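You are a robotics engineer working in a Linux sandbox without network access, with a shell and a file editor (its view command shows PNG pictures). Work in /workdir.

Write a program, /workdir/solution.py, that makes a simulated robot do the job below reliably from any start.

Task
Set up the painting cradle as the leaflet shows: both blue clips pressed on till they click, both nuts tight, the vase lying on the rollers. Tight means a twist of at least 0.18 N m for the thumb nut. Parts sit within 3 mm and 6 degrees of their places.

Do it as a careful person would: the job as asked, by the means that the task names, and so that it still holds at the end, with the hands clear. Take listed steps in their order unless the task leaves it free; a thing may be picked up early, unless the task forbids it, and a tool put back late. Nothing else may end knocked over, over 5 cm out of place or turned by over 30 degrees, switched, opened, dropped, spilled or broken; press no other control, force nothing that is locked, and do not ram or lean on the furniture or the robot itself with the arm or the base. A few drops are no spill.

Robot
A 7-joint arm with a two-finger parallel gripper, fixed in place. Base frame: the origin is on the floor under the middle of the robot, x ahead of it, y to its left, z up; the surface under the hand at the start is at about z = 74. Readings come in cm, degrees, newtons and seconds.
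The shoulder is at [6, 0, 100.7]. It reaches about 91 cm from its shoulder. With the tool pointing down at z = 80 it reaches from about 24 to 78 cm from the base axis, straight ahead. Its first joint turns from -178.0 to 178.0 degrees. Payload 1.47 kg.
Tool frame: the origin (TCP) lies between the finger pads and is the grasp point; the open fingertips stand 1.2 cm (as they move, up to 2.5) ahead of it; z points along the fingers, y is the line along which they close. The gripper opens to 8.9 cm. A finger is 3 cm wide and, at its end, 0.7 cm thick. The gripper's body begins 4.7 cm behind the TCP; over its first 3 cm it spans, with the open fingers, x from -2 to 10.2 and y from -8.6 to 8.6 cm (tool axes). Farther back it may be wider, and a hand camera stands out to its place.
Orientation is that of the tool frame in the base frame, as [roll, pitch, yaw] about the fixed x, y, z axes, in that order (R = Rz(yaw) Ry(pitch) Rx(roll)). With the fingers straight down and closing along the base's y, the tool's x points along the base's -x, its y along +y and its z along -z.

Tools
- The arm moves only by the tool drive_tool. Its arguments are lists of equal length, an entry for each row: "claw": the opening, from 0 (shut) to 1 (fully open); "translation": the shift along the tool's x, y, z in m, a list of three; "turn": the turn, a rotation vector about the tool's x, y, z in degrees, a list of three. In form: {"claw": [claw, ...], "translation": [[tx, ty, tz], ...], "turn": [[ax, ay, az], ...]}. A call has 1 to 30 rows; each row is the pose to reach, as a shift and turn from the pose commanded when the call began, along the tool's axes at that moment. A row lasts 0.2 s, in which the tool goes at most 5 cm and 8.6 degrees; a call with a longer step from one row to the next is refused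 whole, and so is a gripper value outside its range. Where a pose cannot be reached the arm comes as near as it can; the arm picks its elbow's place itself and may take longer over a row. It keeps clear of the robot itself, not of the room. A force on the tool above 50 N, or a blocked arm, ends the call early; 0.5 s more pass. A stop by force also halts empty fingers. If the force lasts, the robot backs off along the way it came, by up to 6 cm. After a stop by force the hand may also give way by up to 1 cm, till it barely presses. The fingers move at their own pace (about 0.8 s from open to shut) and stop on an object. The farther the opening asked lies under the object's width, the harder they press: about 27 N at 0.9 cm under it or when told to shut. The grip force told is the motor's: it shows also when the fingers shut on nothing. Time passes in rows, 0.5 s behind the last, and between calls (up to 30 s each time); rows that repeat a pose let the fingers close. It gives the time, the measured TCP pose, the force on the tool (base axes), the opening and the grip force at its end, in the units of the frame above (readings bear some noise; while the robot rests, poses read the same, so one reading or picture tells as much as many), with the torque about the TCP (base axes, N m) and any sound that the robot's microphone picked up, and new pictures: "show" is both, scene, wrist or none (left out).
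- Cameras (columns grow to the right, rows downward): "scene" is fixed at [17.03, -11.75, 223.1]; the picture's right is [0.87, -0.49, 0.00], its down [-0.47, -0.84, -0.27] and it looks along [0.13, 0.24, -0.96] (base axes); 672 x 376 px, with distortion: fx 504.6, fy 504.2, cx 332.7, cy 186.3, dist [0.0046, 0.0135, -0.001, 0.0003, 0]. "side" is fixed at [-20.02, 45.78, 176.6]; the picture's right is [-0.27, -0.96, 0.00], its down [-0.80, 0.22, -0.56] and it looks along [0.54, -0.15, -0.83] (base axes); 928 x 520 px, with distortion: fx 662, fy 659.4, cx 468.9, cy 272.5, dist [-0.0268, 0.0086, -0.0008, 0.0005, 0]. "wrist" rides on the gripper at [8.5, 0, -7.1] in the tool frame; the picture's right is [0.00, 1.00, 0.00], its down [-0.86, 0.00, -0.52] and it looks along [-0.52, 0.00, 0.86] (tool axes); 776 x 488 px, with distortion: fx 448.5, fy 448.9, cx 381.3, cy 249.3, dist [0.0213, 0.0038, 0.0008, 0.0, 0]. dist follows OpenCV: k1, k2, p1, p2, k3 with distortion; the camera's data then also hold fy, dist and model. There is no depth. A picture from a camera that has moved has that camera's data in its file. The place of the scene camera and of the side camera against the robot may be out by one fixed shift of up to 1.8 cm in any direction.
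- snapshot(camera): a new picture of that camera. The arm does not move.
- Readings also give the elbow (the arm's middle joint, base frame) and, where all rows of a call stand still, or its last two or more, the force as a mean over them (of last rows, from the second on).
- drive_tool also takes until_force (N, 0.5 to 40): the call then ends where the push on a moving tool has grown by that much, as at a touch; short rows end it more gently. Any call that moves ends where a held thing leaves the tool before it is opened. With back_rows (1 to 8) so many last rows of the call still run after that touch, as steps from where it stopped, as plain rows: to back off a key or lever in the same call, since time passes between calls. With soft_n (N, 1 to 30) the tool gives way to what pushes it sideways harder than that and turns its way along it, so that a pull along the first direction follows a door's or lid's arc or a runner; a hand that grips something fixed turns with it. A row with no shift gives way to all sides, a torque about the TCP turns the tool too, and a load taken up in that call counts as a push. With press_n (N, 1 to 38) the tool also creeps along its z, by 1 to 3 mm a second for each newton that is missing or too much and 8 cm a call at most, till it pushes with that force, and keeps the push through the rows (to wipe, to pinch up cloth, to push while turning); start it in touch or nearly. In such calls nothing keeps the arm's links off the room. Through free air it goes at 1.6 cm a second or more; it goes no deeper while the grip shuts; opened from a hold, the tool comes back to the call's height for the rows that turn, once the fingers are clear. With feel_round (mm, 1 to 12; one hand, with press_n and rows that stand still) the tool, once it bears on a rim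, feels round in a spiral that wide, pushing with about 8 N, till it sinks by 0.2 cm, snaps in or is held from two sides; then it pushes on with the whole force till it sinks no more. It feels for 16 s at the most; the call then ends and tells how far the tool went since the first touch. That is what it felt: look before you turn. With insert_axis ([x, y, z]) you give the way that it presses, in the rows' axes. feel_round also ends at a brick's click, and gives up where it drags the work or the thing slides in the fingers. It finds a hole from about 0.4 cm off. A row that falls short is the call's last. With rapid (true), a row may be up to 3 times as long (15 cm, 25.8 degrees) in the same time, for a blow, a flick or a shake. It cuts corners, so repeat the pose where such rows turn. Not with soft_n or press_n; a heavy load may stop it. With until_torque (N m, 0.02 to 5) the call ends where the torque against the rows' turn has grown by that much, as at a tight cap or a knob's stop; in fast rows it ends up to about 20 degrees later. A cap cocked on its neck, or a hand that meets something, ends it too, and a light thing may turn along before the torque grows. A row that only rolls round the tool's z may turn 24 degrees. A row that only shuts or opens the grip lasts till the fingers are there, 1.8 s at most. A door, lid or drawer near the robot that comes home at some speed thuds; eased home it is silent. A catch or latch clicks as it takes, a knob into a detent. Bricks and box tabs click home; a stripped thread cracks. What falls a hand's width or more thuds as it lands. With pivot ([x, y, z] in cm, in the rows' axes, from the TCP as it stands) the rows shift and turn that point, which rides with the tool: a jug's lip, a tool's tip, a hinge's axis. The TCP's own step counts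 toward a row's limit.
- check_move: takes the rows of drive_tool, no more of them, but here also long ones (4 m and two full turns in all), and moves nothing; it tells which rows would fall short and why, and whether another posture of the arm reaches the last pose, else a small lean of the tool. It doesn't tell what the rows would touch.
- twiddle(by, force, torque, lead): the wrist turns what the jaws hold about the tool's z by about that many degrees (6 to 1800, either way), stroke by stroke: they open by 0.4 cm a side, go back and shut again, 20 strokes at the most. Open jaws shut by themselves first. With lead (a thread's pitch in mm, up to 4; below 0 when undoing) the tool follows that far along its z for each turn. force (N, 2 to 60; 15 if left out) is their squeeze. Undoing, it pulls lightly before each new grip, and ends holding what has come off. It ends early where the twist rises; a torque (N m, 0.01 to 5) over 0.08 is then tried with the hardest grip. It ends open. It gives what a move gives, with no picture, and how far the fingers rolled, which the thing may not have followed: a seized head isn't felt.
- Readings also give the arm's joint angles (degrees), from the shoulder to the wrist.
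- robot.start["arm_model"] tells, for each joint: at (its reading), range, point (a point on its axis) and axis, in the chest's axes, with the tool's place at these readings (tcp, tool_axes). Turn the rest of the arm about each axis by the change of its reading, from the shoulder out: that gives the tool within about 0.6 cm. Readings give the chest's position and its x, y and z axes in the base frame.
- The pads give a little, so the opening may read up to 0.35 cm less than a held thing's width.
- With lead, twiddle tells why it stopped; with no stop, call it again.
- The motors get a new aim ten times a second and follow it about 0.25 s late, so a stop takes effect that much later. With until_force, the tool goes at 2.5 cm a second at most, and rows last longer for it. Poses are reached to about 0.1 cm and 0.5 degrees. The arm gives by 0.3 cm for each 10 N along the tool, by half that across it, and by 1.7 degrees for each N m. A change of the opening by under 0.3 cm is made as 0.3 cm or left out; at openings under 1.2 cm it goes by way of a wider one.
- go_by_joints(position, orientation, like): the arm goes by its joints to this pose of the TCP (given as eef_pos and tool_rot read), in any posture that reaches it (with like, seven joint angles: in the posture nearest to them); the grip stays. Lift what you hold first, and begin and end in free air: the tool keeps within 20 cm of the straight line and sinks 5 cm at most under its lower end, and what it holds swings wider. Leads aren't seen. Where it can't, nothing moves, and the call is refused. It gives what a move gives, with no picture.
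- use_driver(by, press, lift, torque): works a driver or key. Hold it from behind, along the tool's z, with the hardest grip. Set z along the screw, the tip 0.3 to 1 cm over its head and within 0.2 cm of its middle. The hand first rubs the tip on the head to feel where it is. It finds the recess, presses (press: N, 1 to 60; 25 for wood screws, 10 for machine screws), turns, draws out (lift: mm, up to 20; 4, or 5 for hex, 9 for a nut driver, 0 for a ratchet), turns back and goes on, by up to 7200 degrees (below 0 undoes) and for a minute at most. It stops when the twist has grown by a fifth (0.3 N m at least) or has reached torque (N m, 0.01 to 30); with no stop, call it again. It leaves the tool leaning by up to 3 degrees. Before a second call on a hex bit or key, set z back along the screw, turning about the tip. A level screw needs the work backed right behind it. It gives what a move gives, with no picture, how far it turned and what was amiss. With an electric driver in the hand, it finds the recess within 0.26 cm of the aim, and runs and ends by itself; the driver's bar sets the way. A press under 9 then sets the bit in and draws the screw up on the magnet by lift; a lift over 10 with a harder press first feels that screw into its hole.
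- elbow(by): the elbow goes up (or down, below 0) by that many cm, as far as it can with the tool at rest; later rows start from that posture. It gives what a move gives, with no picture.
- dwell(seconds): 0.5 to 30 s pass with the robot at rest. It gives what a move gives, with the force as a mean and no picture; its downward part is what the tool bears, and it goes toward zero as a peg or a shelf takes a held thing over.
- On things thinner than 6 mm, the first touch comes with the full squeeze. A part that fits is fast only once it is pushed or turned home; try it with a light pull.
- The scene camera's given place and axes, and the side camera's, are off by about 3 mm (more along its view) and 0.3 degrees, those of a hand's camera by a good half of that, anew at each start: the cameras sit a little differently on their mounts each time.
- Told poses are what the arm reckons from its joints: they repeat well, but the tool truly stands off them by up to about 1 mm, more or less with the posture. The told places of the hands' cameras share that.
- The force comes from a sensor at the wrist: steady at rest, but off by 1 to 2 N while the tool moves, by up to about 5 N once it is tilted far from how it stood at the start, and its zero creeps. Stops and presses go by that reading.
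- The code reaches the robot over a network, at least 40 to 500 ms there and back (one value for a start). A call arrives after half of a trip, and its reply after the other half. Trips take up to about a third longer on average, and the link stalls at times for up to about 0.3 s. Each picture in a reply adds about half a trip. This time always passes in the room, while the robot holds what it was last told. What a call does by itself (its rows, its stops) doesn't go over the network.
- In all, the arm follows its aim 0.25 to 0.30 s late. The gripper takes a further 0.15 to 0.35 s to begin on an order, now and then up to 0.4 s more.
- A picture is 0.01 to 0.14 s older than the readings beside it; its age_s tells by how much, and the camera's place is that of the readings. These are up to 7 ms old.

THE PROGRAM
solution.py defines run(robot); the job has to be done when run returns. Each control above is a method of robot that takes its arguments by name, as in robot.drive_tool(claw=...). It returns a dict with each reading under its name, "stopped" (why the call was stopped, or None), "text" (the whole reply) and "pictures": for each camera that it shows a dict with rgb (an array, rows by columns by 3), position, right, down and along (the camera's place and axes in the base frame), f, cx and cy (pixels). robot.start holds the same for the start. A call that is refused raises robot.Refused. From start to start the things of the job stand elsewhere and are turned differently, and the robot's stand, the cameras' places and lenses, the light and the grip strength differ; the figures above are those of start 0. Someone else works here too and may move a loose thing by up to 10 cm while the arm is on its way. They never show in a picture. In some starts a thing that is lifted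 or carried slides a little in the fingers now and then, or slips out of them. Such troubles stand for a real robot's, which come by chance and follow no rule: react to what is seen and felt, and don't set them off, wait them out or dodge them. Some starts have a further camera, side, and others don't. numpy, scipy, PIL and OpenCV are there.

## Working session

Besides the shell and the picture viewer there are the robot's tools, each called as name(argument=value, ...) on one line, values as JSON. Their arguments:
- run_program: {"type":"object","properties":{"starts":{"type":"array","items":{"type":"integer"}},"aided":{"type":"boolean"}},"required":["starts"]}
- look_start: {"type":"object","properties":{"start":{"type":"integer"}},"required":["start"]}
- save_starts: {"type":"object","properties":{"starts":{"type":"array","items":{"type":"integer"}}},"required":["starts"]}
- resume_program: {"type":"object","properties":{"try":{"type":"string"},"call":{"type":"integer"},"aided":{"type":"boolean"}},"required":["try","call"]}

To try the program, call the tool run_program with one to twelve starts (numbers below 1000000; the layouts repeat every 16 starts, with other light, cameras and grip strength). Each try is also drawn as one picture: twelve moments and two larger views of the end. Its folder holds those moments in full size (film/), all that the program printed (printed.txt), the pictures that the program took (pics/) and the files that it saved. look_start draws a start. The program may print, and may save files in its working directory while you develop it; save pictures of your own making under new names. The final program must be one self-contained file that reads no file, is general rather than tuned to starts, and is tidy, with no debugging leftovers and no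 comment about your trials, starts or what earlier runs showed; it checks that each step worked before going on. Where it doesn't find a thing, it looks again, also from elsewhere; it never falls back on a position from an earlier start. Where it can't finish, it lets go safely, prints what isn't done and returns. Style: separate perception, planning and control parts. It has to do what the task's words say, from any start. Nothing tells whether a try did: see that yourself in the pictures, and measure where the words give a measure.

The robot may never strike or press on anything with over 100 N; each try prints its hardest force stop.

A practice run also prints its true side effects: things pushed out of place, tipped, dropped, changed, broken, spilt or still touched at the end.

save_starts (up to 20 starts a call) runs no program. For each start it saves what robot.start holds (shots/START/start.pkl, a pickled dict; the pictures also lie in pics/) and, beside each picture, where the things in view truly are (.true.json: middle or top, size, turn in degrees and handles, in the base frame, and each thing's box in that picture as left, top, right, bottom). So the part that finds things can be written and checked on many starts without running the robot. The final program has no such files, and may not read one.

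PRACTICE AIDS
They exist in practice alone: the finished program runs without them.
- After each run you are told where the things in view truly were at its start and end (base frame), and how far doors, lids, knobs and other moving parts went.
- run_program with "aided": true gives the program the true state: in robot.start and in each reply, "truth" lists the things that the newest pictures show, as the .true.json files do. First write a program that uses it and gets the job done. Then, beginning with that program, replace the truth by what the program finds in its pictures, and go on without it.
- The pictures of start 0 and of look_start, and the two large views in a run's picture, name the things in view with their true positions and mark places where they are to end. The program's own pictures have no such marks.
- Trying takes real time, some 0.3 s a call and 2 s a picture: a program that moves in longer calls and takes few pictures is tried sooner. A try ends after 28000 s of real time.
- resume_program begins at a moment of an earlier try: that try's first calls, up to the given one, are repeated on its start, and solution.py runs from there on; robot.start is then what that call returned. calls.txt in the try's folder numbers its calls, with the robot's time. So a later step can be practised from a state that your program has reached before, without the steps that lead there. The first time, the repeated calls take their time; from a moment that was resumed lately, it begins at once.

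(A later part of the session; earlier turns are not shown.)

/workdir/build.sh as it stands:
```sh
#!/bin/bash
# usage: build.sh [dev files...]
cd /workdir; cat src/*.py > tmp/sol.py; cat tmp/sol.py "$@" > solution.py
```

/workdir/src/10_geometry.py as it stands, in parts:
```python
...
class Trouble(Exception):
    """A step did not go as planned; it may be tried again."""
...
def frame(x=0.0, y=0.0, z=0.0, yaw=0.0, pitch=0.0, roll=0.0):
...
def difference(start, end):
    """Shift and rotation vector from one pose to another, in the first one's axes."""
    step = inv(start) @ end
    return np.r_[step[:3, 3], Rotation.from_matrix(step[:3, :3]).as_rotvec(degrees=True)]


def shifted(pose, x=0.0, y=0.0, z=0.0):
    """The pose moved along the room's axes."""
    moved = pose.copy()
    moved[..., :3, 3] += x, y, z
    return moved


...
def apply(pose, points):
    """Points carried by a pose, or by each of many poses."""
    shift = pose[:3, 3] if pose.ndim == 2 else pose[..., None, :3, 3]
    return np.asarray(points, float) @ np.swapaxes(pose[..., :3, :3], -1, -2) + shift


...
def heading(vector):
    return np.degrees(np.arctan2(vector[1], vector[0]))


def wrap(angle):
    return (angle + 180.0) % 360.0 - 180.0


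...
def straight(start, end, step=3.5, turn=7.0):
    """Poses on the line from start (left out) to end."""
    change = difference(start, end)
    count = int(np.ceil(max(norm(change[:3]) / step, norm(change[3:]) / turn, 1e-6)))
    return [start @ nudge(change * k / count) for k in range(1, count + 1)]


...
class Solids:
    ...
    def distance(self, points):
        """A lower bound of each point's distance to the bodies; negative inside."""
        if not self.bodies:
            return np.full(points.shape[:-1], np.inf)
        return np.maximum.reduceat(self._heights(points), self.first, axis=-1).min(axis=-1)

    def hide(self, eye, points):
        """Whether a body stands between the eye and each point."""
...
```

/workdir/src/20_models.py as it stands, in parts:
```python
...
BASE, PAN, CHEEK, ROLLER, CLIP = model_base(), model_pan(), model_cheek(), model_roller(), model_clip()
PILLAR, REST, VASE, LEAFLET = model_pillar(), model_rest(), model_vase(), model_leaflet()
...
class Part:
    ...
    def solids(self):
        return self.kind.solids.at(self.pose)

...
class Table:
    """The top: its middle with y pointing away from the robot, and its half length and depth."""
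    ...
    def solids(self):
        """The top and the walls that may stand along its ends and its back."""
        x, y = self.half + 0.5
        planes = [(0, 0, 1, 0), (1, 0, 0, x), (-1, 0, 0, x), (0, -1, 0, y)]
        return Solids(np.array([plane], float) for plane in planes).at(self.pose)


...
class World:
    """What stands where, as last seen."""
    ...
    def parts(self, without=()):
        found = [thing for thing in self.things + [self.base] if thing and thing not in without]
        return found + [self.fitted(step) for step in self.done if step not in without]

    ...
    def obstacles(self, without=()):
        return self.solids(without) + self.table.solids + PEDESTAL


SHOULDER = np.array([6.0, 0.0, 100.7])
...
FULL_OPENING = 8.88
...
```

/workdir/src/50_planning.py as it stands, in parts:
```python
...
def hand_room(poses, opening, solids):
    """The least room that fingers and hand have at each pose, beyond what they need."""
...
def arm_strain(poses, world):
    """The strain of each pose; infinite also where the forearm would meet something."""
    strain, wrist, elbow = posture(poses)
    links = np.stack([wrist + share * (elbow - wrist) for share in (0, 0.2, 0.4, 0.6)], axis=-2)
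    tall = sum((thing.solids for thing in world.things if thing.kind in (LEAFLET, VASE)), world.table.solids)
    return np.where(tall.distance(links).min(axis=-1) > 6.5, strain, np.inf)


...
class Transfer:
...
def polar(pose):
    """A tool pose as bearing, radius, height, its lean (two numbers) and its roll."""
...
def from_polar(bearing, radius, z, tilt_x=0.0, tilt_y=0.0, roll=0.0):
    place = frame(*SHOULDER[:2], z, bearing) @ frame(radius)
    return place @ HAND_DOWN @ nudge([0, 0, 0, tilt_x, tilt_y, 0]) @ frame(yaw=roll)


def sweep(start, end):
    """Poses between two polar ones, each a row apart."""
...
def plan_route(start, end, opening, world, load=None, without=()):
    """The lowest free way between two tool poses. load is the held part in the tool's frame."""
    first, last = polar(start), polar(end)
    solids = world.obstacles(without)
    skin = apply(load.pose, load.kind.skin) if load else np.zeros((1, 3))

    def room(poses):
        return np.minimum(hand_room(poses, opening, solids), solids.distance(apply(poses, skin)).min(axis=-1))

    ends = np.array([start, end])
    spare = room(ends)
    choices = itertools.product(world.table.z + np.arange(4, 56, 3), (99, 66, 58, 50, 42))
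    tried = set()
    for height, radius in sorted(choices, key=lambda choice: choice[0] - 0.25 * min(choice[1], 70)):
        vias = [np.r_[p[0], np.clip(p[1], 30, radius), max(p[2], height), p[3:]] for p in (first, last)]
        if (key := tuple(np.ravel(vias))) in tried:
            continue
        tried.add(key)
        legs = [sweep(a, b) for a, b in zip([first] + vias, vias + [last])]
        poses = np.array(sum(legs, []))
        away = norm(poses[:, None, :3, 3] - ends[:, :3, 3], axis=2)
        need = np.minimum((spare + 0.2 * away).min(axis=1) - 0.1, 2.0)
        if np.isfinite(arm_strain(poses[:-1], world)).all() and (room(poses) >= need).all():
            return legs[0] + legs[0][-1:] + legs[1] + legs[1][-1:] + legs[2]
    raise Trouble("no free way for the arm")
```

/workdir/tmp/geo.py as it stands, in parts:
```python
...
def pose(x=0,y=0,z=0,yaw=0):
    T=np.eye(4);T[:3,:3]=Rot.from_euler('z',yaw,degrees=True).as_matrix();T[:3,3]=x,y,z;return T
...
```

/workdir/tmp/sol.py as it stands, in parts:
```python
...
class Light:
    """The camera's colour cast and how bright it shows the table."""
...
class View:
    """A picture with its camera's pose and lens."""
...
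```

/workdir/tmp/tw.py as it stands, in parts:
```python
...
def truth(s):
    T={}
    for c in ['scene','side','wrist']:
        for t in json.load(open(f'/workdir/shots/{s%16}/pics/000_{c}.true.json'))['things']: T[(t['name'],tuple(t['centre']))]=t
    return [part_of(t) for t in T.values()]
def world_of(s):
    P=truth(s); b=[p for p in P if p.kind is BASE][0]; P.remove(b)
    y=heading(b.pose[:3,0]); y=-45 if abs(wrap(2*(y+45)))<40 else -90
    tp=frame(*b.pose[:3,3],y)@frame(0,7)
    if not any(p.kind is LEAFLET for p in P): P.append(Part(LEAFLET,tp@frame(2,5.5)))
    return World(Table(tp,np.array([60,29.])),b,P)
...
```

```bash
cd /workdir && python - <<'E'
p='src/50_planning.py'; s=open(p).read()
s=s.replace('''        away = norm(poses[:, None, :3, 3] - ends[:, :3, 3], axis=2)
        need = np.minimum((spare + 0.2 * away).min(axis=1) - 0.1, 2.0)
''','''        away = norm(poses[:, None, :2, 3] - ends[:, :2, 3], axis=2)
        need = np.minimum((spare + 0.2 * away).min(axis=1), 2.0)
''').replace("spare = room(ends)","spare = np.minimum(room(ends) - 0.1, 0.2)")
s+='''

def plan_look(target, distance, world, mount, roll=0.0, slant=0.0, side=0.0, without=()):
    """A free tool pose whose camera sees the target from a distance.

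    It comes as near as it can to the wanted roll of the hand, the slant of the view, and
    the side that the camera looks from, counted from the robot's side.
    """
    bearing, poses, costs = heading(target - SHOULDER), [], []
    for far, turn, tip, around in itertools.product((1, 1.25, 1.5), (0, 30, -30, 60, -60), (0, 15, -15, 30, 45),
                                                    (0, 40, -40, 80, -80)):
        aim = frame(*target, bearing + side + around) @ frame(pitch=-slant - tip) @ frame(yaw=-side - around)
        poses.append(aim @ frame(z=far * distance, yaw=-90 - roll - turn, roll=180) @ inv(mount))
        costs.append(4 * (far - 1) + 0.015 * abs(turn) + 0.03 * abs(tip) + 0.005 * abs(around))
    poses = np.array(poses)
    costs += arm_strain(poses, world) + np.where(hand_room(poses, FULL_OPENING, world.obstacles()) > 3, 0, np.inf)
    blockers = world.solids(without)
    for index in np.argsort(costs)[:np.isfinite(costs).sum()]:
        if not blockers.hide((poses[index] @ mount)[:3, 3], np.array([target])).any():
            return poses[index]
    raise Trouble("no place to look from")
'''
open(p,'w').write(s)
E
cat > src/60_control.py <<'E'
# ======================================================================
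# Control
# ======================================================================

class Arm:
    """Moves the tool through poses in the base frame and keeps the newest readings."""

    def __init__(self, robot):
        self.robot, self.opening = robot, FULL_OPENING
        self.read(robot.start)

    def read(self, reply):
        roll, pitch, yaw = reply["tool_rot"]
        self.pose = frame(*reply["eef_pos"], yaw, pitch, roll)
        self.force, self.width = np.array(reply["contact_force"]), reply["gripper_width"]
        self.joints, self.stopped, self.text = reply["joint angles"], reply["stopped"], reply["text"]
        return reply

    def drive(self, poses, **options):
        rows = np.array([difference(self.pose, pose) for pose in poses])
        return self.read(self.robot.drive_tool(
            claw=[float(np.clip(self.opening / FULL_OPENING, 0, 1))] * len(rows),
            translation=(rows[:, :3] / 100).tolist(), turn=rows[:, 3:].tolist(), **options))

    def follow(self, poses, **options):
        """Goes through free air; anything that stops it is trouble."""
        for chunk in np.array_split(np.array(poses), len(poses) // 22 + 1):
            self.drive(chunk, **options)
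            miss = difference(self.pose, chunk[-1])
            if self.stopped or norm(miss[:3]) > 1.0 or norm(miss[3:]) > 4:
                raise Trouble(f"the arm did not get there ({self.stopped or 'out of reach'})")

    def move(self, pose, **options):
        self.follow(straight(self.pose, pose), **options)

    def swing(self, pose):
        """Goes to a pose by the joints, ending with the elbow up."""
        like = [heading(pose[:3, 3] - SHOULDER), -20, 0, 105, 0, 60, -polar(pose)[5]]
        orientation = Rotation.from_matrix(pose[:3, :3]).as_euler("xyz", degrees=True)
        self.read(self.robot.go_by_joints(position=pose[:3, 3].tolist(), orientation=orientation.tolist(),
                                          like=[float(angle) for angle in like]))

    def jaws(self, opening):
        self.opening = min(opening, FULL_OPENING)
        self.drive([self.pose])

    def picture(self):
        return self.robot.snapshot(camera="wrist")["pictures"]["wrist"]


E
cat > dev_log.py <<'E'


# ---- development only ----
import pickle, time as _time
class Logged:
    def __init__(s, robot):
        s._r=robot; s.start=robot.start; s.Refused=robot.Refused; s.n=0; s.meta=[]; s.last=robot.start; s.truth={}; s.label=''
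        s.note(robot.start)
    def note(s,r):
        for t in r.get('truth') or []:
            if isinstance(t,dict): s.truth.setdefault(t['name'],[]).append((s.n,t))
    def __getattr__(s,name):
        f=getattr(s._r,name)
        def call(**kw):
            s.n+=1
            try: r=f(**kw)
            except Exception as e:
                print(f'  #{s.n} {name} REFUSED {e}'); raise
            s.note(r)
            if 'eef_pos' in r:
                s.last=r
                keys=('time_s','eef_pos','tool_rot','contact_force','ft_torque','gripper_width','gripper_force','joint angles','elbow','chest')
                extra=' | '.join(l for l in r['text'].split('\n') if l and not l.startswith(keys))
                o={k:(np.round(v,2).tolist() if not isinstance(v,str) else v) for k,v in kw.items() if k not in('claw','translation','turn','like','position','orientation')}
                print(f"  #{s.n} {name[:5]} {len(kw.get('claw',[]))} {o or ''} t{r['time_s']:.0f} p{r['eef_pos']} r{r['tool_rot']} F{r['contact_force']} w{r['gripper_width']} g{r['gripper_force']} J{[round(j) for j in r['joint angles']]} {extra}")
            elif name!='snapshot': print(f'  #{s.n} {name}',{k:v for k,v in r.items() if k not in('pictures','truth')})
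            if r.get('pictures'):
                s.meta.append(dict(n=s.n,label=s.label,pos=s.last['eef_pos'],rot=s.last['tool_rot'],width=s.last['gripper_width'],truth=r.get('truth')))
                pickle.dump(s.meta,open('meta.pkl','wb'))
            return r
        return call
E
cat > dev_survey.py <<'E'
def run(robot):
    robot=Logged(robot); arm=Arm(robot)
    v=View(robot.start['pictures']['wrist'],Light()); mount=inv(arm.pose)@v.told
    print(robot.start['truth'][:2], mount)
    arm.move(shifted(arm.pose,z=118-arm.pose[2,3]))
    b=heading(arm.pose[:3,3]-SHOULDER)
    arm.swing(from_polar(b,38,125,0,45)); robot.label='over'; arm.picture()
    t=robot.truth['cradle base'][-1][1]; y=-45 if abs(wrap(2*(t['yaw']+45)))<40 else -90
    bp=frame(*t['centre'][:2],74,t['yaw']); tp=frame(*t['centre'][:2],74,y)@frame(0,7)
    w=World(Table(tp,np.array([56,29.])),Part(BASE,bp),[Part(LEAFLET,tp@frame(dx,4.5)) for dx in(-7,7)])
    b2=heading(tp[:3,3]-SHOULDER)
    for bb in (b2,):
        arm.follow(sweep(polar(arm.pose),np.array([bb,38,125,0,45,0]))); arm.picture()
    robot.label='grid'
    for x,y in [(-42,-10),(-42,12),(-20,12),(-20,-12),(0,-12),(20,-12),(20,12),(42,12),(42,-10)]:
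        try: p=plan_look(apply(tp,[x,y,0]),44,w,mount,without=w.parts())
        except Trouble as e: print(x,y,e); continue
        arm.follow(plan_route(arm.pose,p,8.88,w)); arm.picture()
    robot.label='cal'
    for roll,slant in ((120,25),(45,25),(-45,25),(-120,25),(0,0)):
        p=plan_look(apply(bp,[0,0,2.2]),30,w,mount,roll,slant,180-roll,without=w.parts())
        print(roll,polar(p).round(0))
        arm.follow(plan_route(arm.pose,p,8.88,w)); arm.picture()
    print(robot.check_move(claw=[1,1],translation=[[0,0,-.1],[.9,0,0]],turn=[[0,0,0],[0,0,0]]))
E
./build.sh dev_log.py dev_survey.py; python - <<'E'
import sys; sys.path.insert(0,'tmp')
from tw import *
mount=frame(8.51,0,-7.14,90,0,-31.13)
for s in (2,7,3):
    w=world_of(s); w.table.half[0]=56
    for x,y in [(-42,-10),(-42,12),(-20,12),(-20,-12),(0,-12),(20,-12),(20,12),(42,12),(42,-10)]:
        print(polar(plan_look(apply(w.table.pose,[x,y,0]),44,w,mount,without=w.parts())).round(0))
    for roll,slant in ((120,25),(45,25),(-45,25),(-120,25),(0,0)):
        print(roll,polar(plan_look(apply(w.base.pose,[0,0,2.2]),30,w,mount,roll,slant,180-roll,without=w.parts())).round(0))
E
```

```text
[ 59.  71. 107.   0.  31.   0.]
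[ 47.  76. 105.   0.  46.   0.]
[ 35.  70. 107.   0.  31.  -0.]
[ 49.  52. 107.   0.  31.   0.]
[ 31.  39. 107.   0.  31.   0.]
[  3.  32. 107.   0.  31.   0.]
[  2.  56. 107.   0.  31.   0.]
[-18.  60. 107.   0.  31.  -0.]
[-28.  39. 107.   0.  31.   0.]
120 [ 23.  44.  95.  -6.  -3. 114.]
45 [24. 50. 95. -4.  5. 41.]
-45 [ 32.  50.  95.   4.   5. -41.]
-120 [  34.   44.   95.    6.   -3. -114.]
0 [28. 43. 96.  0. 31. -0.]
[ 49.  55. 107.   0.  31.   0.]
[ 36.  71. 107.   0.  31.   0.]
[ 20.  60. 107.   0.  31.   0.]
[ 31.  39. 107.   0.  31.   0.]
[  3.  32. 107.   0.  31.   0.]
[-27.  37. 107.   0.  31.   0.]
[-17.  59. 107.   0.  31.   0.]
[-34.  69. 107.   0.  31.   0.]
[-46.  52. 107.   0.  31.   0.]
120 [ -4.  39.  95.  -6.  -2. 114.]
45 [-2. 45. 95. -4.  5. 40.]
-45 [  7.  45.  95.   4.   5. -40.]
-120 [   9.   39.   95.    6.   -2. -114.]
0 [ 3. 37. 96.  0. 31. -0.]
[ 95.  67. 107.   0.  31.   0.]
[ 84.  75. 105.   0.  46.   0.]
[ 70.  71. 107.   0.  31.   0.]
[ 81.  51. 107.   0.  31.   0.]
[ 61.  42. 107.   0.  31.   0.]
[ 35.  41. 107.   0.  31.   0.]
[ 38.  64. 107.   0.  31.   0.]
[ 21.  70. 107.   0.  31.   0.]
[ 12.  51. 107.   0.  31.   0.]
120 [ 54.  48.  95.  -6.  -3. 115.]
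45 [55. 54. 95. -4.  5. 41.]
-45 [ 63.  54.  95.   4.   5. -41.]
-120 [  64.   48.   95.    6.   -3. -115.]
0 [59. 47. 96.  0. 31. -0.]
```

run_program(starts=[16,18,19,20], aided=true)

```text
start 16: the program ran to its end; ended at 71 s after 36 calls; force stops 0; side effects: none; picture: runs/006_start16/film.png
truly, at the start (base frame, cm): cradle base middle [42.4, 31.1, 79.0], turned -45.0 degrees; drip pan middle [60.0, 10.8, 74.9], turned 131.0 degrees; slotted cheek middle [29.7, 65.9, 78.0], turned -44.0 degrees; rubber roller middle [19.2, 49.1, 76.2], turned -48.0 degrees; rest pillar middle [66.1, -5.8, 76.9], turned -177.0 degrees; slotted cheek middle [34.0, 61.7, 78.0], turned -44.0 degrees; rubber roller middle [23.3, 52.8, 76.2], turned -48.0 degrees; rest pillar middle [39.4, 12.1, 76.9], turned 1.0 degrees; hand rest middle [29.1, 25.0, 74.6], turned -55.0 degrees; brush cup middle [60.4, -3.4, 76.4], turned -157.0 degrees; half painted vase middle [74.7, 21.6, 80.0], turned 177.0 degrees; keeper clip middle [21.4, 75.4, 74.9], turned -9.0 degrees; thumb nut middle [43.3, 8.7, 74.9], turned 105.0 degrees; keeper clip middle [15.7, 40.6, 74.9], turned -167.0 degrees; thumb nut middle [48.7, 6.1, 74.9], turned -146.0 degrees
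truly, at the end (base frame, cm): cradle base middle [42.4, 31.1, 79.0], turned -45.0 degrees; drip pan middle [60.0, 10.8, 74.9], turned 131.0 degrees; slotted cheek middle [29.7, 65.9, 78.0], turned -44.0 degrees; rubber roller middle [19.2, 49.1, 76.2], turned -48.0 degrees; rest pillar middle [66.1, -5.8, 76.9], turned -177.0 degrees; slotted cheek middle [34.0, 61.7, 78.0], turned -44.0 degrees; rubber roller middle [23.3, 52.8, 76.2], turned -48.0 degrees; rest pillar middle [39.4, 12.1, 76.9], turned 1.0 degrees; hand rest middle [29.1, 25.0, 74.6], turned -55.0 degrees; brush cup middle [60.4, -3.4, 76.4], turned -157.0 degrees; half painted vase middle [74.7, 21.6, 80.0], turned 177.0 degrees; keeper clip middle [21.4, 75.4, 74.9], turned -9.0 degrees; thumb nut middle [43.3, 8.7, 74.9], turned 105.0 degrees; keeper clip middle [15.7, 40.6, 74.9], turned -167.0 degrees; thumb nut middle [48.7, 6.1, 74.9], turned -146.0 degrees; leaflet middle [58.0, 47.6, 87.3], turned -47.0 degrees
e last pose from here)'}
{'stopped': None, 'text': 'would fall short: row 2 (row 2: the arm is stretched; short by 53.1 cm and 0.0 degrees; no clear posture reaches the last pose from here)', 'would fall short': 'row 2 (row 2: the arm is stretched; short by 53.1 cm and 0.0 degrees; no clear posture reaches the last pose from here)', 'truth': [{'name': 'cradle base', 'centre': [42.4, 31.1, 79.0], 'size': [30.0, 17.0, 10.1], 'yaw': -45.0, 'tilt': 0, 'foot_top_z': [74.0, 84.1]}, {'name': 'drip pan', 'centre': [60.0, 10.8, 74.9], 'size': [10.9, 5.4, 1.8], 'yaw': 131.0, 'tilt': 0, 'foot_top_z': [74.0, 75.8]}, {'name': 'slotted cheek', 'centre': [29.7, 65.9, 78.0], 'size': [1.2, 9.0, 6.4], 'yaw': -44.0, 'tilt': 0, 'foot_top_z': [74.8, 81.2]}, {'name': 'rubber roller', 'centre': [19.2, 49.1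, 76.2], 'size': [17.2, 2.8, 2.8], 'yaw': -48.0, 'tilt': 0, 'foot_top_z': [74.8, 77.6]}, {'name': 'rest pillar', 'centre': [66.1, -5.8, 76.9], 'size': [2.2, 2.2, 5.8], 'yaw': -177.0, 'tilt': 0, 'foot_top_z': [74.0, 79.8]}, {'name': 'slotted cheek', 'centre': [34.0, 61.7, 78.0], 'size': [1.2, 9.0, 6.4], 'yaw': -44.0, 'tilt': 0, 'foot_top_z': [74.8, 81.2]}, {'name': 'rubber roller', 'centre': [23.3, 52.8, 76.2], 'size': [17.2, 2.8, 2.8], 'yaw': -48.0, 'tilt': 0, 'foot_top_z': [74.8, 77.6]}, {'name': 'rest pillar', 'centre': [39.4, 12.1, 76.9], 'size': [2.2, 2.2, 5.8], 'yaw': 1.0, 'tilt': 0, 'foot_top_z': [74.0, 79.8]}, {'name': 'hand rest', 'centre': [29.1, 25.0, 74.6], 'size': [25.6, 2.8, 1.2], 'yaw': -55.0, 'tilt': 0, 'foot_top_z': [74.0, 75.2]}, {'name': 'brush cup', 'centre': [60.4, -3.4, 76.4], 'size': [3.6, 3.6, 4.8], 'yaw': -157.0, 'tilt': 0, 'foot_top_z': [74.0, 78.8]}, {'name': 'half painted vase', 'centre': [74.7, 21.6, 80.0], 'size': [5.0, 5.0, 12.1], 'yaw': 177.0, 'tilt': 0, 'foot_top_z': [74.0, 86.1]}, {'name': 'keeper clip', 'centre': [21.4, 75.4, 74.9], 'size': [2.0, 7.6, 1.8], 'yaw': -9.0, 'tilt': 0, 'foot_top_z': [74.0, 75.8]}, {'name': 'thumb nut', 'centre': [43.3, 8.7, 74.9], 'size': [2.6, 2.6, 1.8], 'yaw': 105.0, 'tilt': 0, 'foot_top_z': [74.0, 75.8]}, {'name': 'keeper clip', 'centre': [15.7, 40.6, 74.9], 'size': [2.0, 7.6, 1.8], 'yaw': -167.0, 'tilt': 0, 'foot_top_z': [74.0, 75.8]}, {'name': 'thumb nut', 'centre': [48.7, 6.1, 74.9], 'size': [2.6, 2.6, 1.8], 'yaw': -146.0, 'tilt': 0, 'foot_top_z': [74.0, 75.8]}, {'name': 'leaflet', 'centre': [58.0, 47.6, 87.3], 'size': [42.0, 19.3, 26.5], 'yaw': -47.0, 'tilt': 0, 'foot_top_z': [74.0, 100.5]}], 'pictures': {}}

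start 18: the program ran to its end; ended at 68 s after 37 calls; force stops 0; side effects: none; picture: runs/006_start18/film.png
truly, at the start (base frame, cm): cradle base middle [47.0, 22.0, 79.0], turned -90.0 degrees; drip pan middle [45.4, -27.3, 74.9], turned 86.0 degrees; slotted cheek middle [59.5, 56.2, 78.0], turned -78.0 degrees; rubber roller middle [30.9, 42.1, 75.4], turned -67.0 degrees; rest pillar middle [37.1, -2.7, 76.9], turned -25.0 degrees; slotted cheek middle [60.7, 50.4, 78.0], turned -78.0 degrees; rubber roller middle [46.9, 50.3, 76.2], turned -76.0 degrees; rest pillar middle [47.6, 0.1, 76.9], turned -100.0 degrees; hand rest middle [30.4, 16.5, 74.6], turned -81.0 degrees; brush cup middle [77.2, -7.6, 76.4], turned -166.0 degrees; half painted vase middle [53.5, -5.3, 80.0], turned -86.0 degrees; keeper clip middle [50.0, 64.0, 74.9], turned 95.0 degrees; thumb nut middle [51.6, -13.5, 74.9], turned -114.0 degrees; keeper clip middle [54.4, 70.9, 74.9], turned 133.0 degrees; thumb nut middle [43.6, -7.7, 74.9], turned -162.0 degrees
truly, at the end (base frame, cm): cradle base middle [47.0, 22.0, 79.0], turned -90.0 degrees; drip pan middle [45.4, -27.3, 74.9], turned 86.0 degrees; slotted cheek middle [59.5, 56.2, 78.0], turned -78.0 degrees; rubber roller middle [30.9, 42.1, 75.4], turned -67.0 degrees; rest pillar middle [37.1, -2.7, 76.9], turned -25.0 degrees; slotted cheek middle [60.7, 50.4, 78.0], turned -78.0 degrees; rubber roller middle [46.9, 50.3, 76.2], turned -76.0 degrees; rest pillar middle [47.6, 0.1, 76.9], turned -100.0 degrees; hand rest middle [30.4, 16.5, 74.6], turned -81.0 degrees; brush cup middle [77.2, -7.6, 76.4], turned -166.0 degrees; half painted vase middle [53.5, -5.3, 80.0], turned -86.0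 degrees; keeper clip middle [50.0, 64.0, 74.9], turned 95.0 degrees; thumb nut middle [51.6, -13.5, 74.9], turned -114.0 degrees; keeper clip middle [54.4, 70.9, 74.9], turned 133.0 degrees; thumb nut middle [43.6, -7.7, 74.9], turned -162.0 degrees; leaflet middle [70.3, 21.0, 87.3], turned -89.0 degrees
st pose from here)'}
{'stopped': None, 'text': 'would fall short: row 2 (row 2: the arm is stretched; short by 52.2 cm and 0.0 degrees; no clear posture reaches the last pose from here)', 'would fall short': 'row 2 (row 2: the arm is stretched; short by 52.2 cm and 0.0 degrees; no clear posture reaches the last pose from here)', 'truth': [{'name': 'cradle base', 'centre': [47.0, 22.0, 79.0], 'size': [30.0, 17.0, 10.1], 'yaw': -90.0, 'tilt': 0, 'foot_top_z': [74.0, 84.1]}, {'name': 'drip pan', 'centre': [45.4, -27.3, 74.9], 'size': [10.9, 5.4, 1.8], 'yaw': 86.0, 'tilt': 0, 'foot_top_z': [74.0, 75.8]}, {'name': 'slotted cheek', 'centre': [59.5, 56.2, 78.0], 'size': [1.2, 9.0, 6.4], 'yaw': -78.0, 'tilt': 0, 'foot_top_z': [74.8, 81.2]}, {'name': 'rubber roller', 'centre': [30.9, 42.1, 75.4], 'size': [17.2, 2.8, 2.8], 'yaw': -67.0, 'tilt': 0, 'foot_top_z': [74.0, 76.8]}, {'name': 'rest pillar', 'centre': [37.1, -2.7, 76.9], 'size': [2.2, 2.2, 5.8], 'yaw': -25.0, 'tilt': 0, 'foot_top_z': [74.0, 79.8]}, {'name': 'slotted cheek', 'centre': [60.7, 50.4, 78.0], 'size': [1.2, 9.0, 6.4], 'yaw': -78.0, 'tilt': 0, 'foot_top_z': [74.8, 81.2]}, {'name': 'rubber roller', 'centre': [46.9, 50.3, 76.2], 'size': [17.2, 2.8, 2.8], 'yaw': -76.0, 'tilt': 0, 'foot_top_z': [74.8, 77.6]}, {'name': 'rest pillar', 'centre': [47.6, 0.1, 76.9], 'size': [2.2, 2.2, 5.8], 'yaw': -100.0, 'tilt': 0, 'foot_top_z': [74.0, 79.8]}, {'name': 'hand rest', 'centre': [30.4, 16.5, 74.6], 'size': [25.6, 2.8, 1.2],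 'yaw': -81.0, 'tilt': 0, 'foot_top_z': [74.0, 75.2]}, {'name': 'brush cup', 'centre': [77.2, -7.6, 76.4], 'size': [3.6, 3.6, 4.8], 'yaw': -166.0, 'tilt': 0, 'foot_top_z': [74.0, 78.8]}, {'name': 'half painted vase', 'centre': [53.5, -5.3, 80.0], 'size': [5.0, 5.0, 12.1], 'yaw': -86.0, 'tilt': 0, 'foot_top_z': [74.0, 86.1]}, {'name': 'keeper clip', 'centre': [50.0, 64.0, 74.9], 'size': [2.0, 7.6, 1.8], 'yaw': 95.0, 'tilt': 0, 'foot_top_z': [74.0, 75.8]}, {'name': 'thumb nut', 'centre': [51.6, -13.5, 74.9], 'size': [2.6, 2.6, 1.8], 'yaw': -114.0, 'tilt': 0, 'foot_top_z': [74.0, 75.8]}, {'name': 'keeper clip', 'centre': [54.4, 70.9, 74.9], 'size': [2.0, 7.6, 1.8], 'yaw': 133.0, 'tilt': 0, 'foot_top_z': [74.0, 75.8]}, {'name': 'thumb nut', 'centre': [43.6, -7.7, 74.9], 'size': [2.6, 2.6, 1.8], 'yaw': -162.0, 'tilt': 0, 'foot_top_z': [74.0, 75.8]}, {'name': 'leaflet', 'centre': [70.3, 21.0, 87.3], 'size': [42.0, 19.3, 26.5], 'yaw': -89.0, 'tilt': 0, 'foot_top_z': [74.0, 100.5]}], 'pictures': {}}

start 19: the program ran to its end; ended at 64 s after 37 calls; force stops 0; side effects: none; picture: runs/006_start19/film.png
truly, at the start (base frame, cm): cradle base middle [31.7, 43.0, 79.0], turned 133.0 degrees; drip pan middle [71.6, 16.3, 74.9], turned -129.0 degrees; slotted cheek middle [31.1, 81.5, 78.0], turned -45.0 degrees; rubber roller middle [11.2, 59.4, 76.2], turned -45.0 degrees; rest pillar middle [54.9, 23.2, 76.9], turned 173.0 degrees; slotted cheek middle [35.3, 77.3, 78.0], turned -45.0 degrees; rubber roller middle [15.1, 63.4, 76.2], turned -45.0 degrees; rest pillar middle [40.9, 25.3, 76.9], turned -147.0 degrees; hand rest middle [16.4, 34.7, 74.6], turned 150.0 degrees; brush cup middle [47.2, 20.6, 76.4], turned 87.0 degrees; half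 painted vase middle [67.0, 31.8, 80.0], turned -56.0 degrees; keeper clip middle [-6.5, 63.8, 74.9], turned 114.0 degrees; thumb nut middle [52.9, 10.3, 74.9], turned -162.0 degrees; keeper clip middle [0.8, 47.9, 74.9], turned -152.0 degrees; thumb nut middle [55.1, -3.1, 74.9], turned 51.0 degrees; leaflet middle [50.2, 53.9, 87.3], turned -45.0 degrees
truly, at the end (base frame, cm): cradle base middle [31.7, 43.0, 79.0], turned 133.0 degrees; drip pan middle [71.6, 16.3, 74.9], turned -129.0 degrees; slotted cheek middle [31.1, 81.5, 78.0], turned -45.0 degrees; rubber roller middle [11.2, 59.4, 76.2], turned -45.0 degrees; rest pillar middle [54.9, 23.2, 76.9], turned 173.0 degrees; slotted cheek middle [35.3, 77.3, 78.0], turned -45.0 degrees; rubber roller middle [15.1, 63.4, 76.2], turned -45.0 degrees; rest pillar middle [40.9, 25.3, 76.9], turned -147.0 degrees; hand rest middle [16.4, 34.7, 74.6], turned 150.0 degrees; brush cup middle [47.2, 20.6, 76.4], turned 87.0 degrees; half painted vase middle [67.0, 31.8, 80.0], turned -56.0 degrees; keeper clip middle [-6.5, 63.8, 74.9], turned 114.0 degrees; thumb nut middle [52.9, 10.3, 74.9], turned -162.0 degrees; keeper clip middle [0.8, 47.9, 74.9], turned -152.0 degrees; thumb nut middle [55.1, -3.1, 74.9], turned 51.0 degrees; leaflet middle [50.2, 53.9, 87.3], turned -45.0 degrees
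last pose from here)'}
{'stopped': None, 'text': 'would fall short: row 2 (row 2: the arm is stretched; short by 55.1 cm and 0.0 degrees; no clear posture reaches the last pose from here)', 'would fall short': 'row 2 (row 2: the arm is stretched; short by 55.1 cm and 0.0 degrees; no clear posture reaches the last pose from here)', 'truth': [{'name': 'cradle base', 'centre': [31.7, 43.0, 79.0], 'size': [30.0, 17.0, 10.1], 'yaw': 133.0, 'tilt': 0, 'foot_top_z': [74.0, 84.1]}, {'name': 'drip pan', 'centre': [71.6, 16.3, 74.9], 'size': [10.9, 5.4, 1.8], 'yaw': -129.0, 'tilt': 0, 'foot_top_z': [74.0, 75.8]}, {'name': 'slotted cheek', 'centre': [31.1, 81.5, 78.0], 'size': [1.2, 9.0, 6.4], 'yaw': -45.0, 'tilt': 0, 'foot_top_z': [74.8, 81.2]}, {'name': 'rubber roller', 'centre': [11.2, 59.4, 76.2], 'size': [17.2, 2.8, 2.8], 'yaw': -45.0, 'tilt': 0, 'foot_top_z': [74.8, 77.6]}, {'name': 'rest pillar', 'centre': [54.9, 23.2, 76.9], 'size': [2.2, 2.2, 5.8], 'yaw': 173.0, 'tilt': 0, 'foot_top_z': [74.0, 79.8]}, {'name': 'slotted cheek', 'centre': [35.3, 77.3, 78.0], 'size': [1.2, 9.0, 6.4], 'yaw': -45.0, 'tilt': 0, 'foot_top_z': [74.8, 81.2]}, {'name': 'rubber roller', 'centre': [15.1, 63.4, 76.2], 'size': [17.2, 2.8, 2.8], 'yaw': -45.0, 'tilt': 0, 'foot_top_z': [74.8, 77.6]}, {'name': 'rest pillar', 'centre': [40.9, 25.3, 76.9], 'size': [2.2, 2.2, 5.8], 'yaw': -147.0, 'tilt': 0, 'foot_top_z': [74.0, 79.8]}, {'name': 'hand rest', 'centre': [16.4, 34.7, 74.6], 'size': [25.6, 2.8, 1.2], 'yaw': 150.0, 'tilt': 0, 'foot_top_z': [74.0, 75.2]}, {'name': 'brush cup', 'centre': [47.2, 20.6, 76.4], 'size': [3.6, 3.6, 4.8], 'yaw': 87.0, 'tilt': 0, 'foot_top_z': [74.0, 78.8]}, {'name': 'half painted vase', 'centre': [67.0, 31.8, 80.0], 'size': [5.0, 5.0, 12.1], 'yaw': -56.0, 'tilt': 0, 'foot_top_z':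 [74.0, 86.1]}, {'name': 'keeper clip', 'centre': [-6.5, 63.8, 74.9], 'size': [2.0, 7.6, 1.8], 'yaw': 114.0, 'tilt': 0, 'foot_top_z': [74.0, 75.8]}, {'name': 'thumb nut', 'centre': [52.9, 10.3, 74.9], 'size': [2.6, 2.6, 1.8], 'yaw': -162.0, 'tilt': 0, 'foot_top_z': [74.0, 75.8]}, {'name': 'keeper clip', 'centre': [0.8, 47.9, 74.9], 'size': [2.0, 7.6, 1.8], 'yaw': -152.0, 'tilt': 0, 'foot_top_z': [74.0, 75.8]}, {'name': 'thumb nut', 'centre': [55.1, -3.1, 74.9], 'size': [2.6, 2.6, 1.8], 'yaw': 51.0, 'tilt': 0, 'foot_top_z': [74.0, 75.8]}, {'name': 'leaflet', 'centre': [50.2, 53.9, 87.3], 'size': [42.0, 19.3, 26.5], 'yaw': -45.0, 'tilt': 0, 'foot_top_z': [74.0, 100.5]}], 'pictures': {}}

start 20: the program ran to its end; ended at 69 s after 36 calls; force stops 0; side effects: none; picture: runs/006_start20/film.png
truly, at the start (base frame, cm): cradle base middle [47.0, -3.0, 79.0], turned -90.0 degrees; drip pan middle [55.8, -27.7, 74.9], turned 90.0 degrees; slotted cheek middle [68.2, 25.1, 78.0], turned -71.0 degrees; rubber roller middle [44.1, 22.7, 76.2], turned -90.0 degrees; rest pillar middle [71.4, -38.4, 76.9], turned -70.0 degrees; slotted cheek middle [70.1, 19.4, 78.0], turned -71.0 degrees; rubber roller middle [49.8, 22.7, 76.2], turned -90.0 degrees; rest pillar middle [66.1, -41.9, 76.9], turned 86.0 degrees; hand rest middle [31.1, 6.6, 74.6], turned 110.0 degrees; brush cup middle [39.2, -30.9, 76.4], turned 1.0 degrees; half painted vase middle [32.4, -20.7, 80.0], turned 13.0 degrees; keeper clip middle [45.9, 48.3, 74.9], turned 102.0 degrees; thumb nut middle [34.0, -14.4, 74.9], turned -81.0 degrees; keeper clip middle [33.1, 27.9, 74.9], turned 116.0 degrees; thumb nut middle [39.7, -24.6, 74.9], turned 159.0 degrees; roller holder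 middle [46.9, 22.7, 74.7], turned -90.0 degrees
truly, at the end (base frame, cm): cradle base middle [47.0, -3.0, 79.0], turned -90.0 degrees; drip pan middle [55.8, -27.7, 74.9], turned 90.0 degrees; slotted cheek middle [68.2, 25.1, 78.0], turned -71.0 degrees; rubber roller middle [44.1, 22.7, 76.2], turned -90.0 degrees; rest pillar middle [71.4, -38.4, 76.9], turned -70.0 degrees; slotted cheek middle [70.1, 19.4, 78.0], turned -71.0 degrees; rubber roller middle [49.8, 22.7, 76.2], turned -90.0 degrees; rest pillar middle [66.1, -41.9, 76.9], turned 86.0 degrees; hand rest middle [31.1, 6.6, 74.6], turned 110.0 degrees; brush cup middle [39.2, -30.9, 76.4], turned 1.0 degrees; half painted vase middle [32.4, -20.7, 80.0], turned 13.0 degrees; keeper clip middle [45.9, 48.3, 74.9], turned 102.0 degrees; thumb nut middle [34.0, -14.4, 74.9], turned -81.0 degrees; keeper clip middle [33.1, 27.9, 74.9], turned 116.0 degrees; thumb nut middle [39.7, -24.6, 74.9], turned 159.0 degrees; leaflet middle [72.3, -8.8, 87.3], turned -90.0 degrees
last pose from here)'}
{'stopped': None, 'text': 'would fall short: row 2 (row 2: the arm is stretched; short by 47.8 cm and 0.0 degrees; no clear posture reaches the last pose from here)', 'would fall short': 'row 2 (row 2: the arm is stretched; short by 47.8 cm and 0.0 degrees; no clear posture reaches the last pose from here)', 'truth': [{'name': 'cradle base', 'centre': [47.0, -3.0, 79.0], 'size': [30.0, 17.0, 10.1], 'yaw': -90.0, 'tilt': 0, 'foot_top_z': [74.0, 84.1]}, {'name': 'drip pan', 'centre': [55.8, -27.7, 74.9], 'size': [10.9, 5.4, 1.8], 'yaw': 90.0, 'tilt': 0, 'foot_top_z': [74.0, 75.8]}, {'name': 'slotted cheek', 'centre': [68.2, 25.1, 78.0], 'size': [1.2, 9.0, 6.4], 'yaw': -71.0, 'tilt': 0, 'foot_top_z': [74.8, 81.2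]}, {'name': 'rubber roller', 'centre': [44.1, 22.7, 76.2], 'size': [17.2, 2.8, 2.8], 'yaw': -90.0, 'tilt': 0, 'foot_top_z': [74.8, 77.6]}, {'name': 'rest pillar', 'centre': [71.4, -38.4, 76.9], 'size': [2.2, 2.2, 5.8], 'yaw': -70.0, 'tilt': 0, 'foot_top_z': [74.0, 79.8]}, {'name': 'slotted cheek', 'centre': [70.1, 19.4, 78.0], 'size': [1.2, 9.0, 6.4], 'yaw': -71.0, 'tilt': 0, 'foot_top_z': [74.8, 81.2]}, {'name': 'rubber roller', 'centre': [49.8, 22.7, 76.2], 'size': [17.2, 2.8, 2.8], 'yaw': -90.0, 'tilt': 0, 'foot_top_z': [74.8, 77.6]}, {'name': 'rest pillar', 'centre': [66.1, -41.9, 76.9], 'size': [2.2, 2.2, 5.8], 'yaw': 86.0, 'tilt': 0, 'foot_top_z': [74.0, 79.8]}, {'name': 'hand rest', 'centre': [31.1, 6.6, 74.6], 'size': [25.6, 2.8, 1.2], 'yaw': 110.0, 'tilt': 0, 'foot_top_z': [74.0, 75.2]}, {'name': 'brush cup', 'centre': [39.2, -30.9, 76.4], 'size': [3.6, 3.6, 4.8], 'yaw': 1.0, 'tilt': 0, 'foot_top_z': [74.0, 78.8]}, {'name': 'half painted vase', 'centre': [32.4, -20.7, 80.0], 'size': [5.0, 5.0, 12.1], 'yaw': 13.0, 'tilt': 0, 'foot_top_z': [74.0, 86.1]}, {'name': 'keeper clip', 'centre': [45.9, 48.3, 74.9], 'size': [2.0, 7.6, 1.8], 'yaw': 102.0, 'tilt': 0, 'foot_top_z': [74.0, 75.8]}, {'name': 'thumb nut', 'centre': [34.0, -14.4, 74.9], 'size': [2.6, 2.6, 1.8], 'yaw': -81.0, 'tilt': 0, 'foot_top_z': [74.0, 75.8]}, {'name': 'keeper clip', 'centre': [33.1, 27.9, 74.9], 'size': [2.0, 7.6, 1.8], 'yaw': 116.0, 'tilt': 0, 'foot_top_z': [74.0, 75.8]}, {'name': 'thumb nut', 'centre': [39.7, -24.6, 74.9], 'size': [2.6, 2.6, 1.8], 'yaw': 159.0, 'tilt': 0, 'foot_top_z': [74.0, 75.8]}, {'name': 'leaflet', 'centre': [72.3, -8.8, 87.3], 'size': [42.0, 19.3, 26.5], 'yaw': -90.0, 'tilt': 0, 'foot_top_z': [74.0, 100.5]}], 'pictures': {}}
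```

```bash
cd /workdir && cut -c1-230 runs/006_start18/printed.txt | sed -n 5,32p; cat runs/006_start18/pics/003_wrist.json; cat > tmp/sh.py <<'E'
import sys,glob,cv2,numpy as np
d=sys.argv[1]; fs=sorted(glob.glob(f'runs/{d}/pics/*_wrist.png'))
if len(sys.argv)>2: fs=[f'runs/{d}/pics/{int(n):03d}_wrist.png' for n in sys.argv[2:]]
w=388 if len(fs)>9 else 517 if len(fs)>4 else 776; cols=1552//w
ims=[]
for f in fs:
    a=cv2.resize(cv2.imread(f),(w,int(w*488/776)),interpolation=cv2.INTER_AREA); a=np.clip(255*(a/200.)**.8,0,255).astype(np.uint8)
    cv2.putText(a,f.split('/')[-1][:3],(3,14),0,.5,(0,255,255),1); ims.append(a)
while len(ims)%cols: ims.append(ims[0]*0)
cv2.imwrite('tmp/a.png',np.vstack([np.hstack(ims[i:i+cols]) for i in range(0,len(ims),cols)]))
E
python tmp/sh.py 006_start18
```

```text
  #1 drive 2  t1 p[19.99, 37.45, 117.98] r[180.0, 0.0, -180.0] F[0.0, 0.4, -0.1] w8.88 g0.0 J[68, -11, 1, 94, 0, 98, -111] joints allow a turn about the tool's z of: [290.0, -60.0]
  #2 go_by 0  t4 p[19.3, 35.58, 125.05] r[180.0, -44.9, 69.3] F[0.2, 0.4, -0.2] w8.88 g0.0 J[68, -46, 1, 128, 1, 53, -1] 
  #4 drive 10  t7 p[40.64, 15.9, 124.99] r[-179.5, -44.9, 24.5] F[-0.2, 0.0, -0.1] w8.88 g0.1 J[40, -47, -9, 128, -14, 54, 10] joints allow a turn about the tool's z of: [200.0, -220.0]
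  #6 drive 12  t10 p[46.6, 37.74, 115.76] r[179.7, -37.8, 43.1] F[-0.3, 0.5, -0.3] w8.88 g0.1 J[52, -12, -8, 114, -3, 40, 2] joints allow a turn about the tool's z of: [180.0, -210.0]
  #7 drive 11  t13 p[42.11, 60.87, 107.51] r[-179.9, -31.4, 59.4] F[0.1, 0.3, -0.4] w8.88 g0.1 J[62, 23, -3, 81, 2, 44, -1] mean force: [-0.04, 0.74, -0.17] | joints allow a turn about the tool's z of: [190.0, -190.0]
  #9 drive 10  t16 p[57.67, 55.19, 105.47] r[179.7, -46.2, 47.1] F[-0.1, 0.3, -0.1] w8.88 g0.1 J[52, 28, -5, 87, 5, 19, -3] mean force: [0.36, 0.13, -0.16] | joints allow a turn about the tool's z of: [210.0, -210.0]
  #11 drive 10  t19 p[62.99, 39.98, 107.51] r[-179.9, -31.3, 34.8] F[-0.1, 0.3, -0.3] w8.88 g0.0 J[43, 21, -10, 85, 5, 44, -3] mean force: [-0.19, -0.12, -0.34] | joints allow a turn about the tool's z of: [190.0, -180.0]
  #13 drive 13  t23 p[39.66, 39.37, 107.45] r[179.7, -31.4, 49.2] F[0.1, 0.5, 0.3] w8.88 g0.0 J[56, -14, -6, 127, -3, 36, 3] mean force: [-0.22, 0.05, -0.26] | joints allow a turn about the tool's z of: [180.0, -220.0]
  #15 drive 11  t26 p[39.05, 20.15, 107.61] r[179.9, -31.0, 31.6] F[0.6, 0.4, -0.3] w8.88 g0.2 J[43, -42, -9, 146, -11, 45, 8] mean force: [-0.02, -0.01, -0.46] | joints allow a turn about the tool's z of: [200.0, -220.0]
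  #17 drive 11  t29 p[38.45, 1.85, 107.46] r[-179.9, -31.4, 3.1] F[-0.2, 0.1, -0.1] w8.88 g0.0 J[22, -59, -13, 153, -19, 54, 16] mean force: [-0.27, -0.2, -0.27] | joints allow a turn about the tool's z of: [160.0, -230.0]
  #19 drive 13  t33 p[62.45, 1.99, 107.51] r[179.6, -31.0, 2.3] F[0.0, 0.0, -0.3] w8.88 g0.0 J[29, -6, -26, 117, -5, 37, 3] mean force: [0.35, 0.0, -0.06] | joints allow a turn about the tool's z of: [170.0, -180.0]
  #21 drive 12  t36 p[62.54, -18.89, 107.47] r[180.0, -31.4, -18.7] F[-0.2, 0.2, 0.0] w8.88 g0.1 J[17, 1, -36, 111, 1, 37, 0] mean force: [-0.03, -0.11, -0.05] | joints allow a turn about the tool's z of: [170.0, -170.0]
  #23 drive 12  t39 p[40.92, -18.34, 107.5] r[-179.9, -31.2, -27.5] F[-0.3, 0.2, -0.1] w8.88 g0.0 J[3, -44, -24, 145, -28, 48, 21] mean force: [-0.73, 0.17, -0.37] | joints allow a turn about the tool's z of: [190.0, -220.0]
120 [ 23.  44.  95.  -6.  -3. 114.]
  #25 drive 11  t43 p[47.89, -1.86, 101.44] r[-169.4, -10.3, -60.8] F[-0.1, 0.0, -0.1] w8.88 g0.1 J[9, -22, -9, 135, -9, 53, 65] joints allow a turn about the tool's z of: [120.0, -280.0]
  #26 drive 11  t46 p[46.91, 17.01, 95.47] r[179.9, -6.0, -91.8] F[0.0, 0.2, -0.6] w8.88 g0.0 J[15, -2, 10, 121, -6, 64, 119] mean force: [-0.17, 0.34, -0.47] | joints allow a turn about the tool's z of: [50.0, -290.0]
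45 [24. 50. 95. -4.  5. 41.]
  #28 drive 18  t50 p[51.78, 20.57, 95.4] r[179.8, -6.1, -16.8] F[-0.4, -0.3, -0.2] w8.88 g0.1 J[15, 4, 11, 116, -6, 56, 46] mean force: [-0.2, -0.1, -0.3] | joints allow a turn about the tool's z of: [130.0, -220.0]
-45 [ 32.  50.  95.   4.   5. -41.]
  #30 drive 21  t55 p[48.4, 26.76, 95.37] r[179.7, -6.4, 73.1] F[-0.3, 0.1, -0.4] w8.88 g0.0 J[15, 3, 16, 117, 4, 55, -44] mean force: [-0.22, 0.19, -0.4] | joints allow a turn about the tool's z of: [220.0, -130.0]
-120 [  34.   44.   95.    6.   -3. -114.]
  #32 drive 18  t60 p[42.73, 24.63, 95.37] r[179.8, -6.5, 148.3] F[0.0, -0.1, -0.4] w8.88 g0.0 J[14, -2, 17, 121, 7, 64, -121] mean force: [-0.01, 0.06, -0.22] | joints allow a turn about the tool's z of: [290.0, -50.0]
0 [28. 43. 96. -0. 31.  0.]
  #34 drive 15  t64 p[43.4, 22.43, 95.59] r[169.4, -10.1, 89.4] F[-0.1, -0.1, -0.4] w8.88 g0.0 J[10, -16, 19, 139, 12, 43, -68] joints allow a turn about the tool's z of: [260.0, -110.0]
  #35 drive 15  t68 p[43.77, 20.43, 95.73] r[179.9, -31.2, 28.4] F[-0.1, 0.1, -0.3] w8.88 g0.2 J[5, -26, 26, 154, 28, 20, -20] mean force: [-0.23, 0.17, -0.2] | joints allow a turn about the tool's z of: [120.0, -220.0]
  #37 check_move {'stopped': None, 'text': 'would fall short: row 2 (row 2: the arm is stretched; short by 52.2 cm and 0.0 degrees; no clear posture reaches the last pose from here)', 'would fall short': 'row 2 (row 2: the arm is 
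{'stopped': None, 'text': 'would fall short: row 2 (row 2: the arm is stretched; short by 52.2 cm and 0.0 degrees; no clear posture reaches the last pose from here)', 'would fall short': 'row 2 (row 2: the arm is stretched; short 
{"position": [19.69, 36.59, 136.09], "right": [0.9352, -0.3542, 0.0021], "down": [-0.3436, -0.9086, -0.2376], "along": [0.086, 0.2214, -0.9714], "f": 448.5, "cx": 381.3, "cy": 249.3, "fy": 448.9, "dist": [0.0213, 0.0038, 0.0008, 0.0, 0], "model": "radial", "age_s": 0.038}
```

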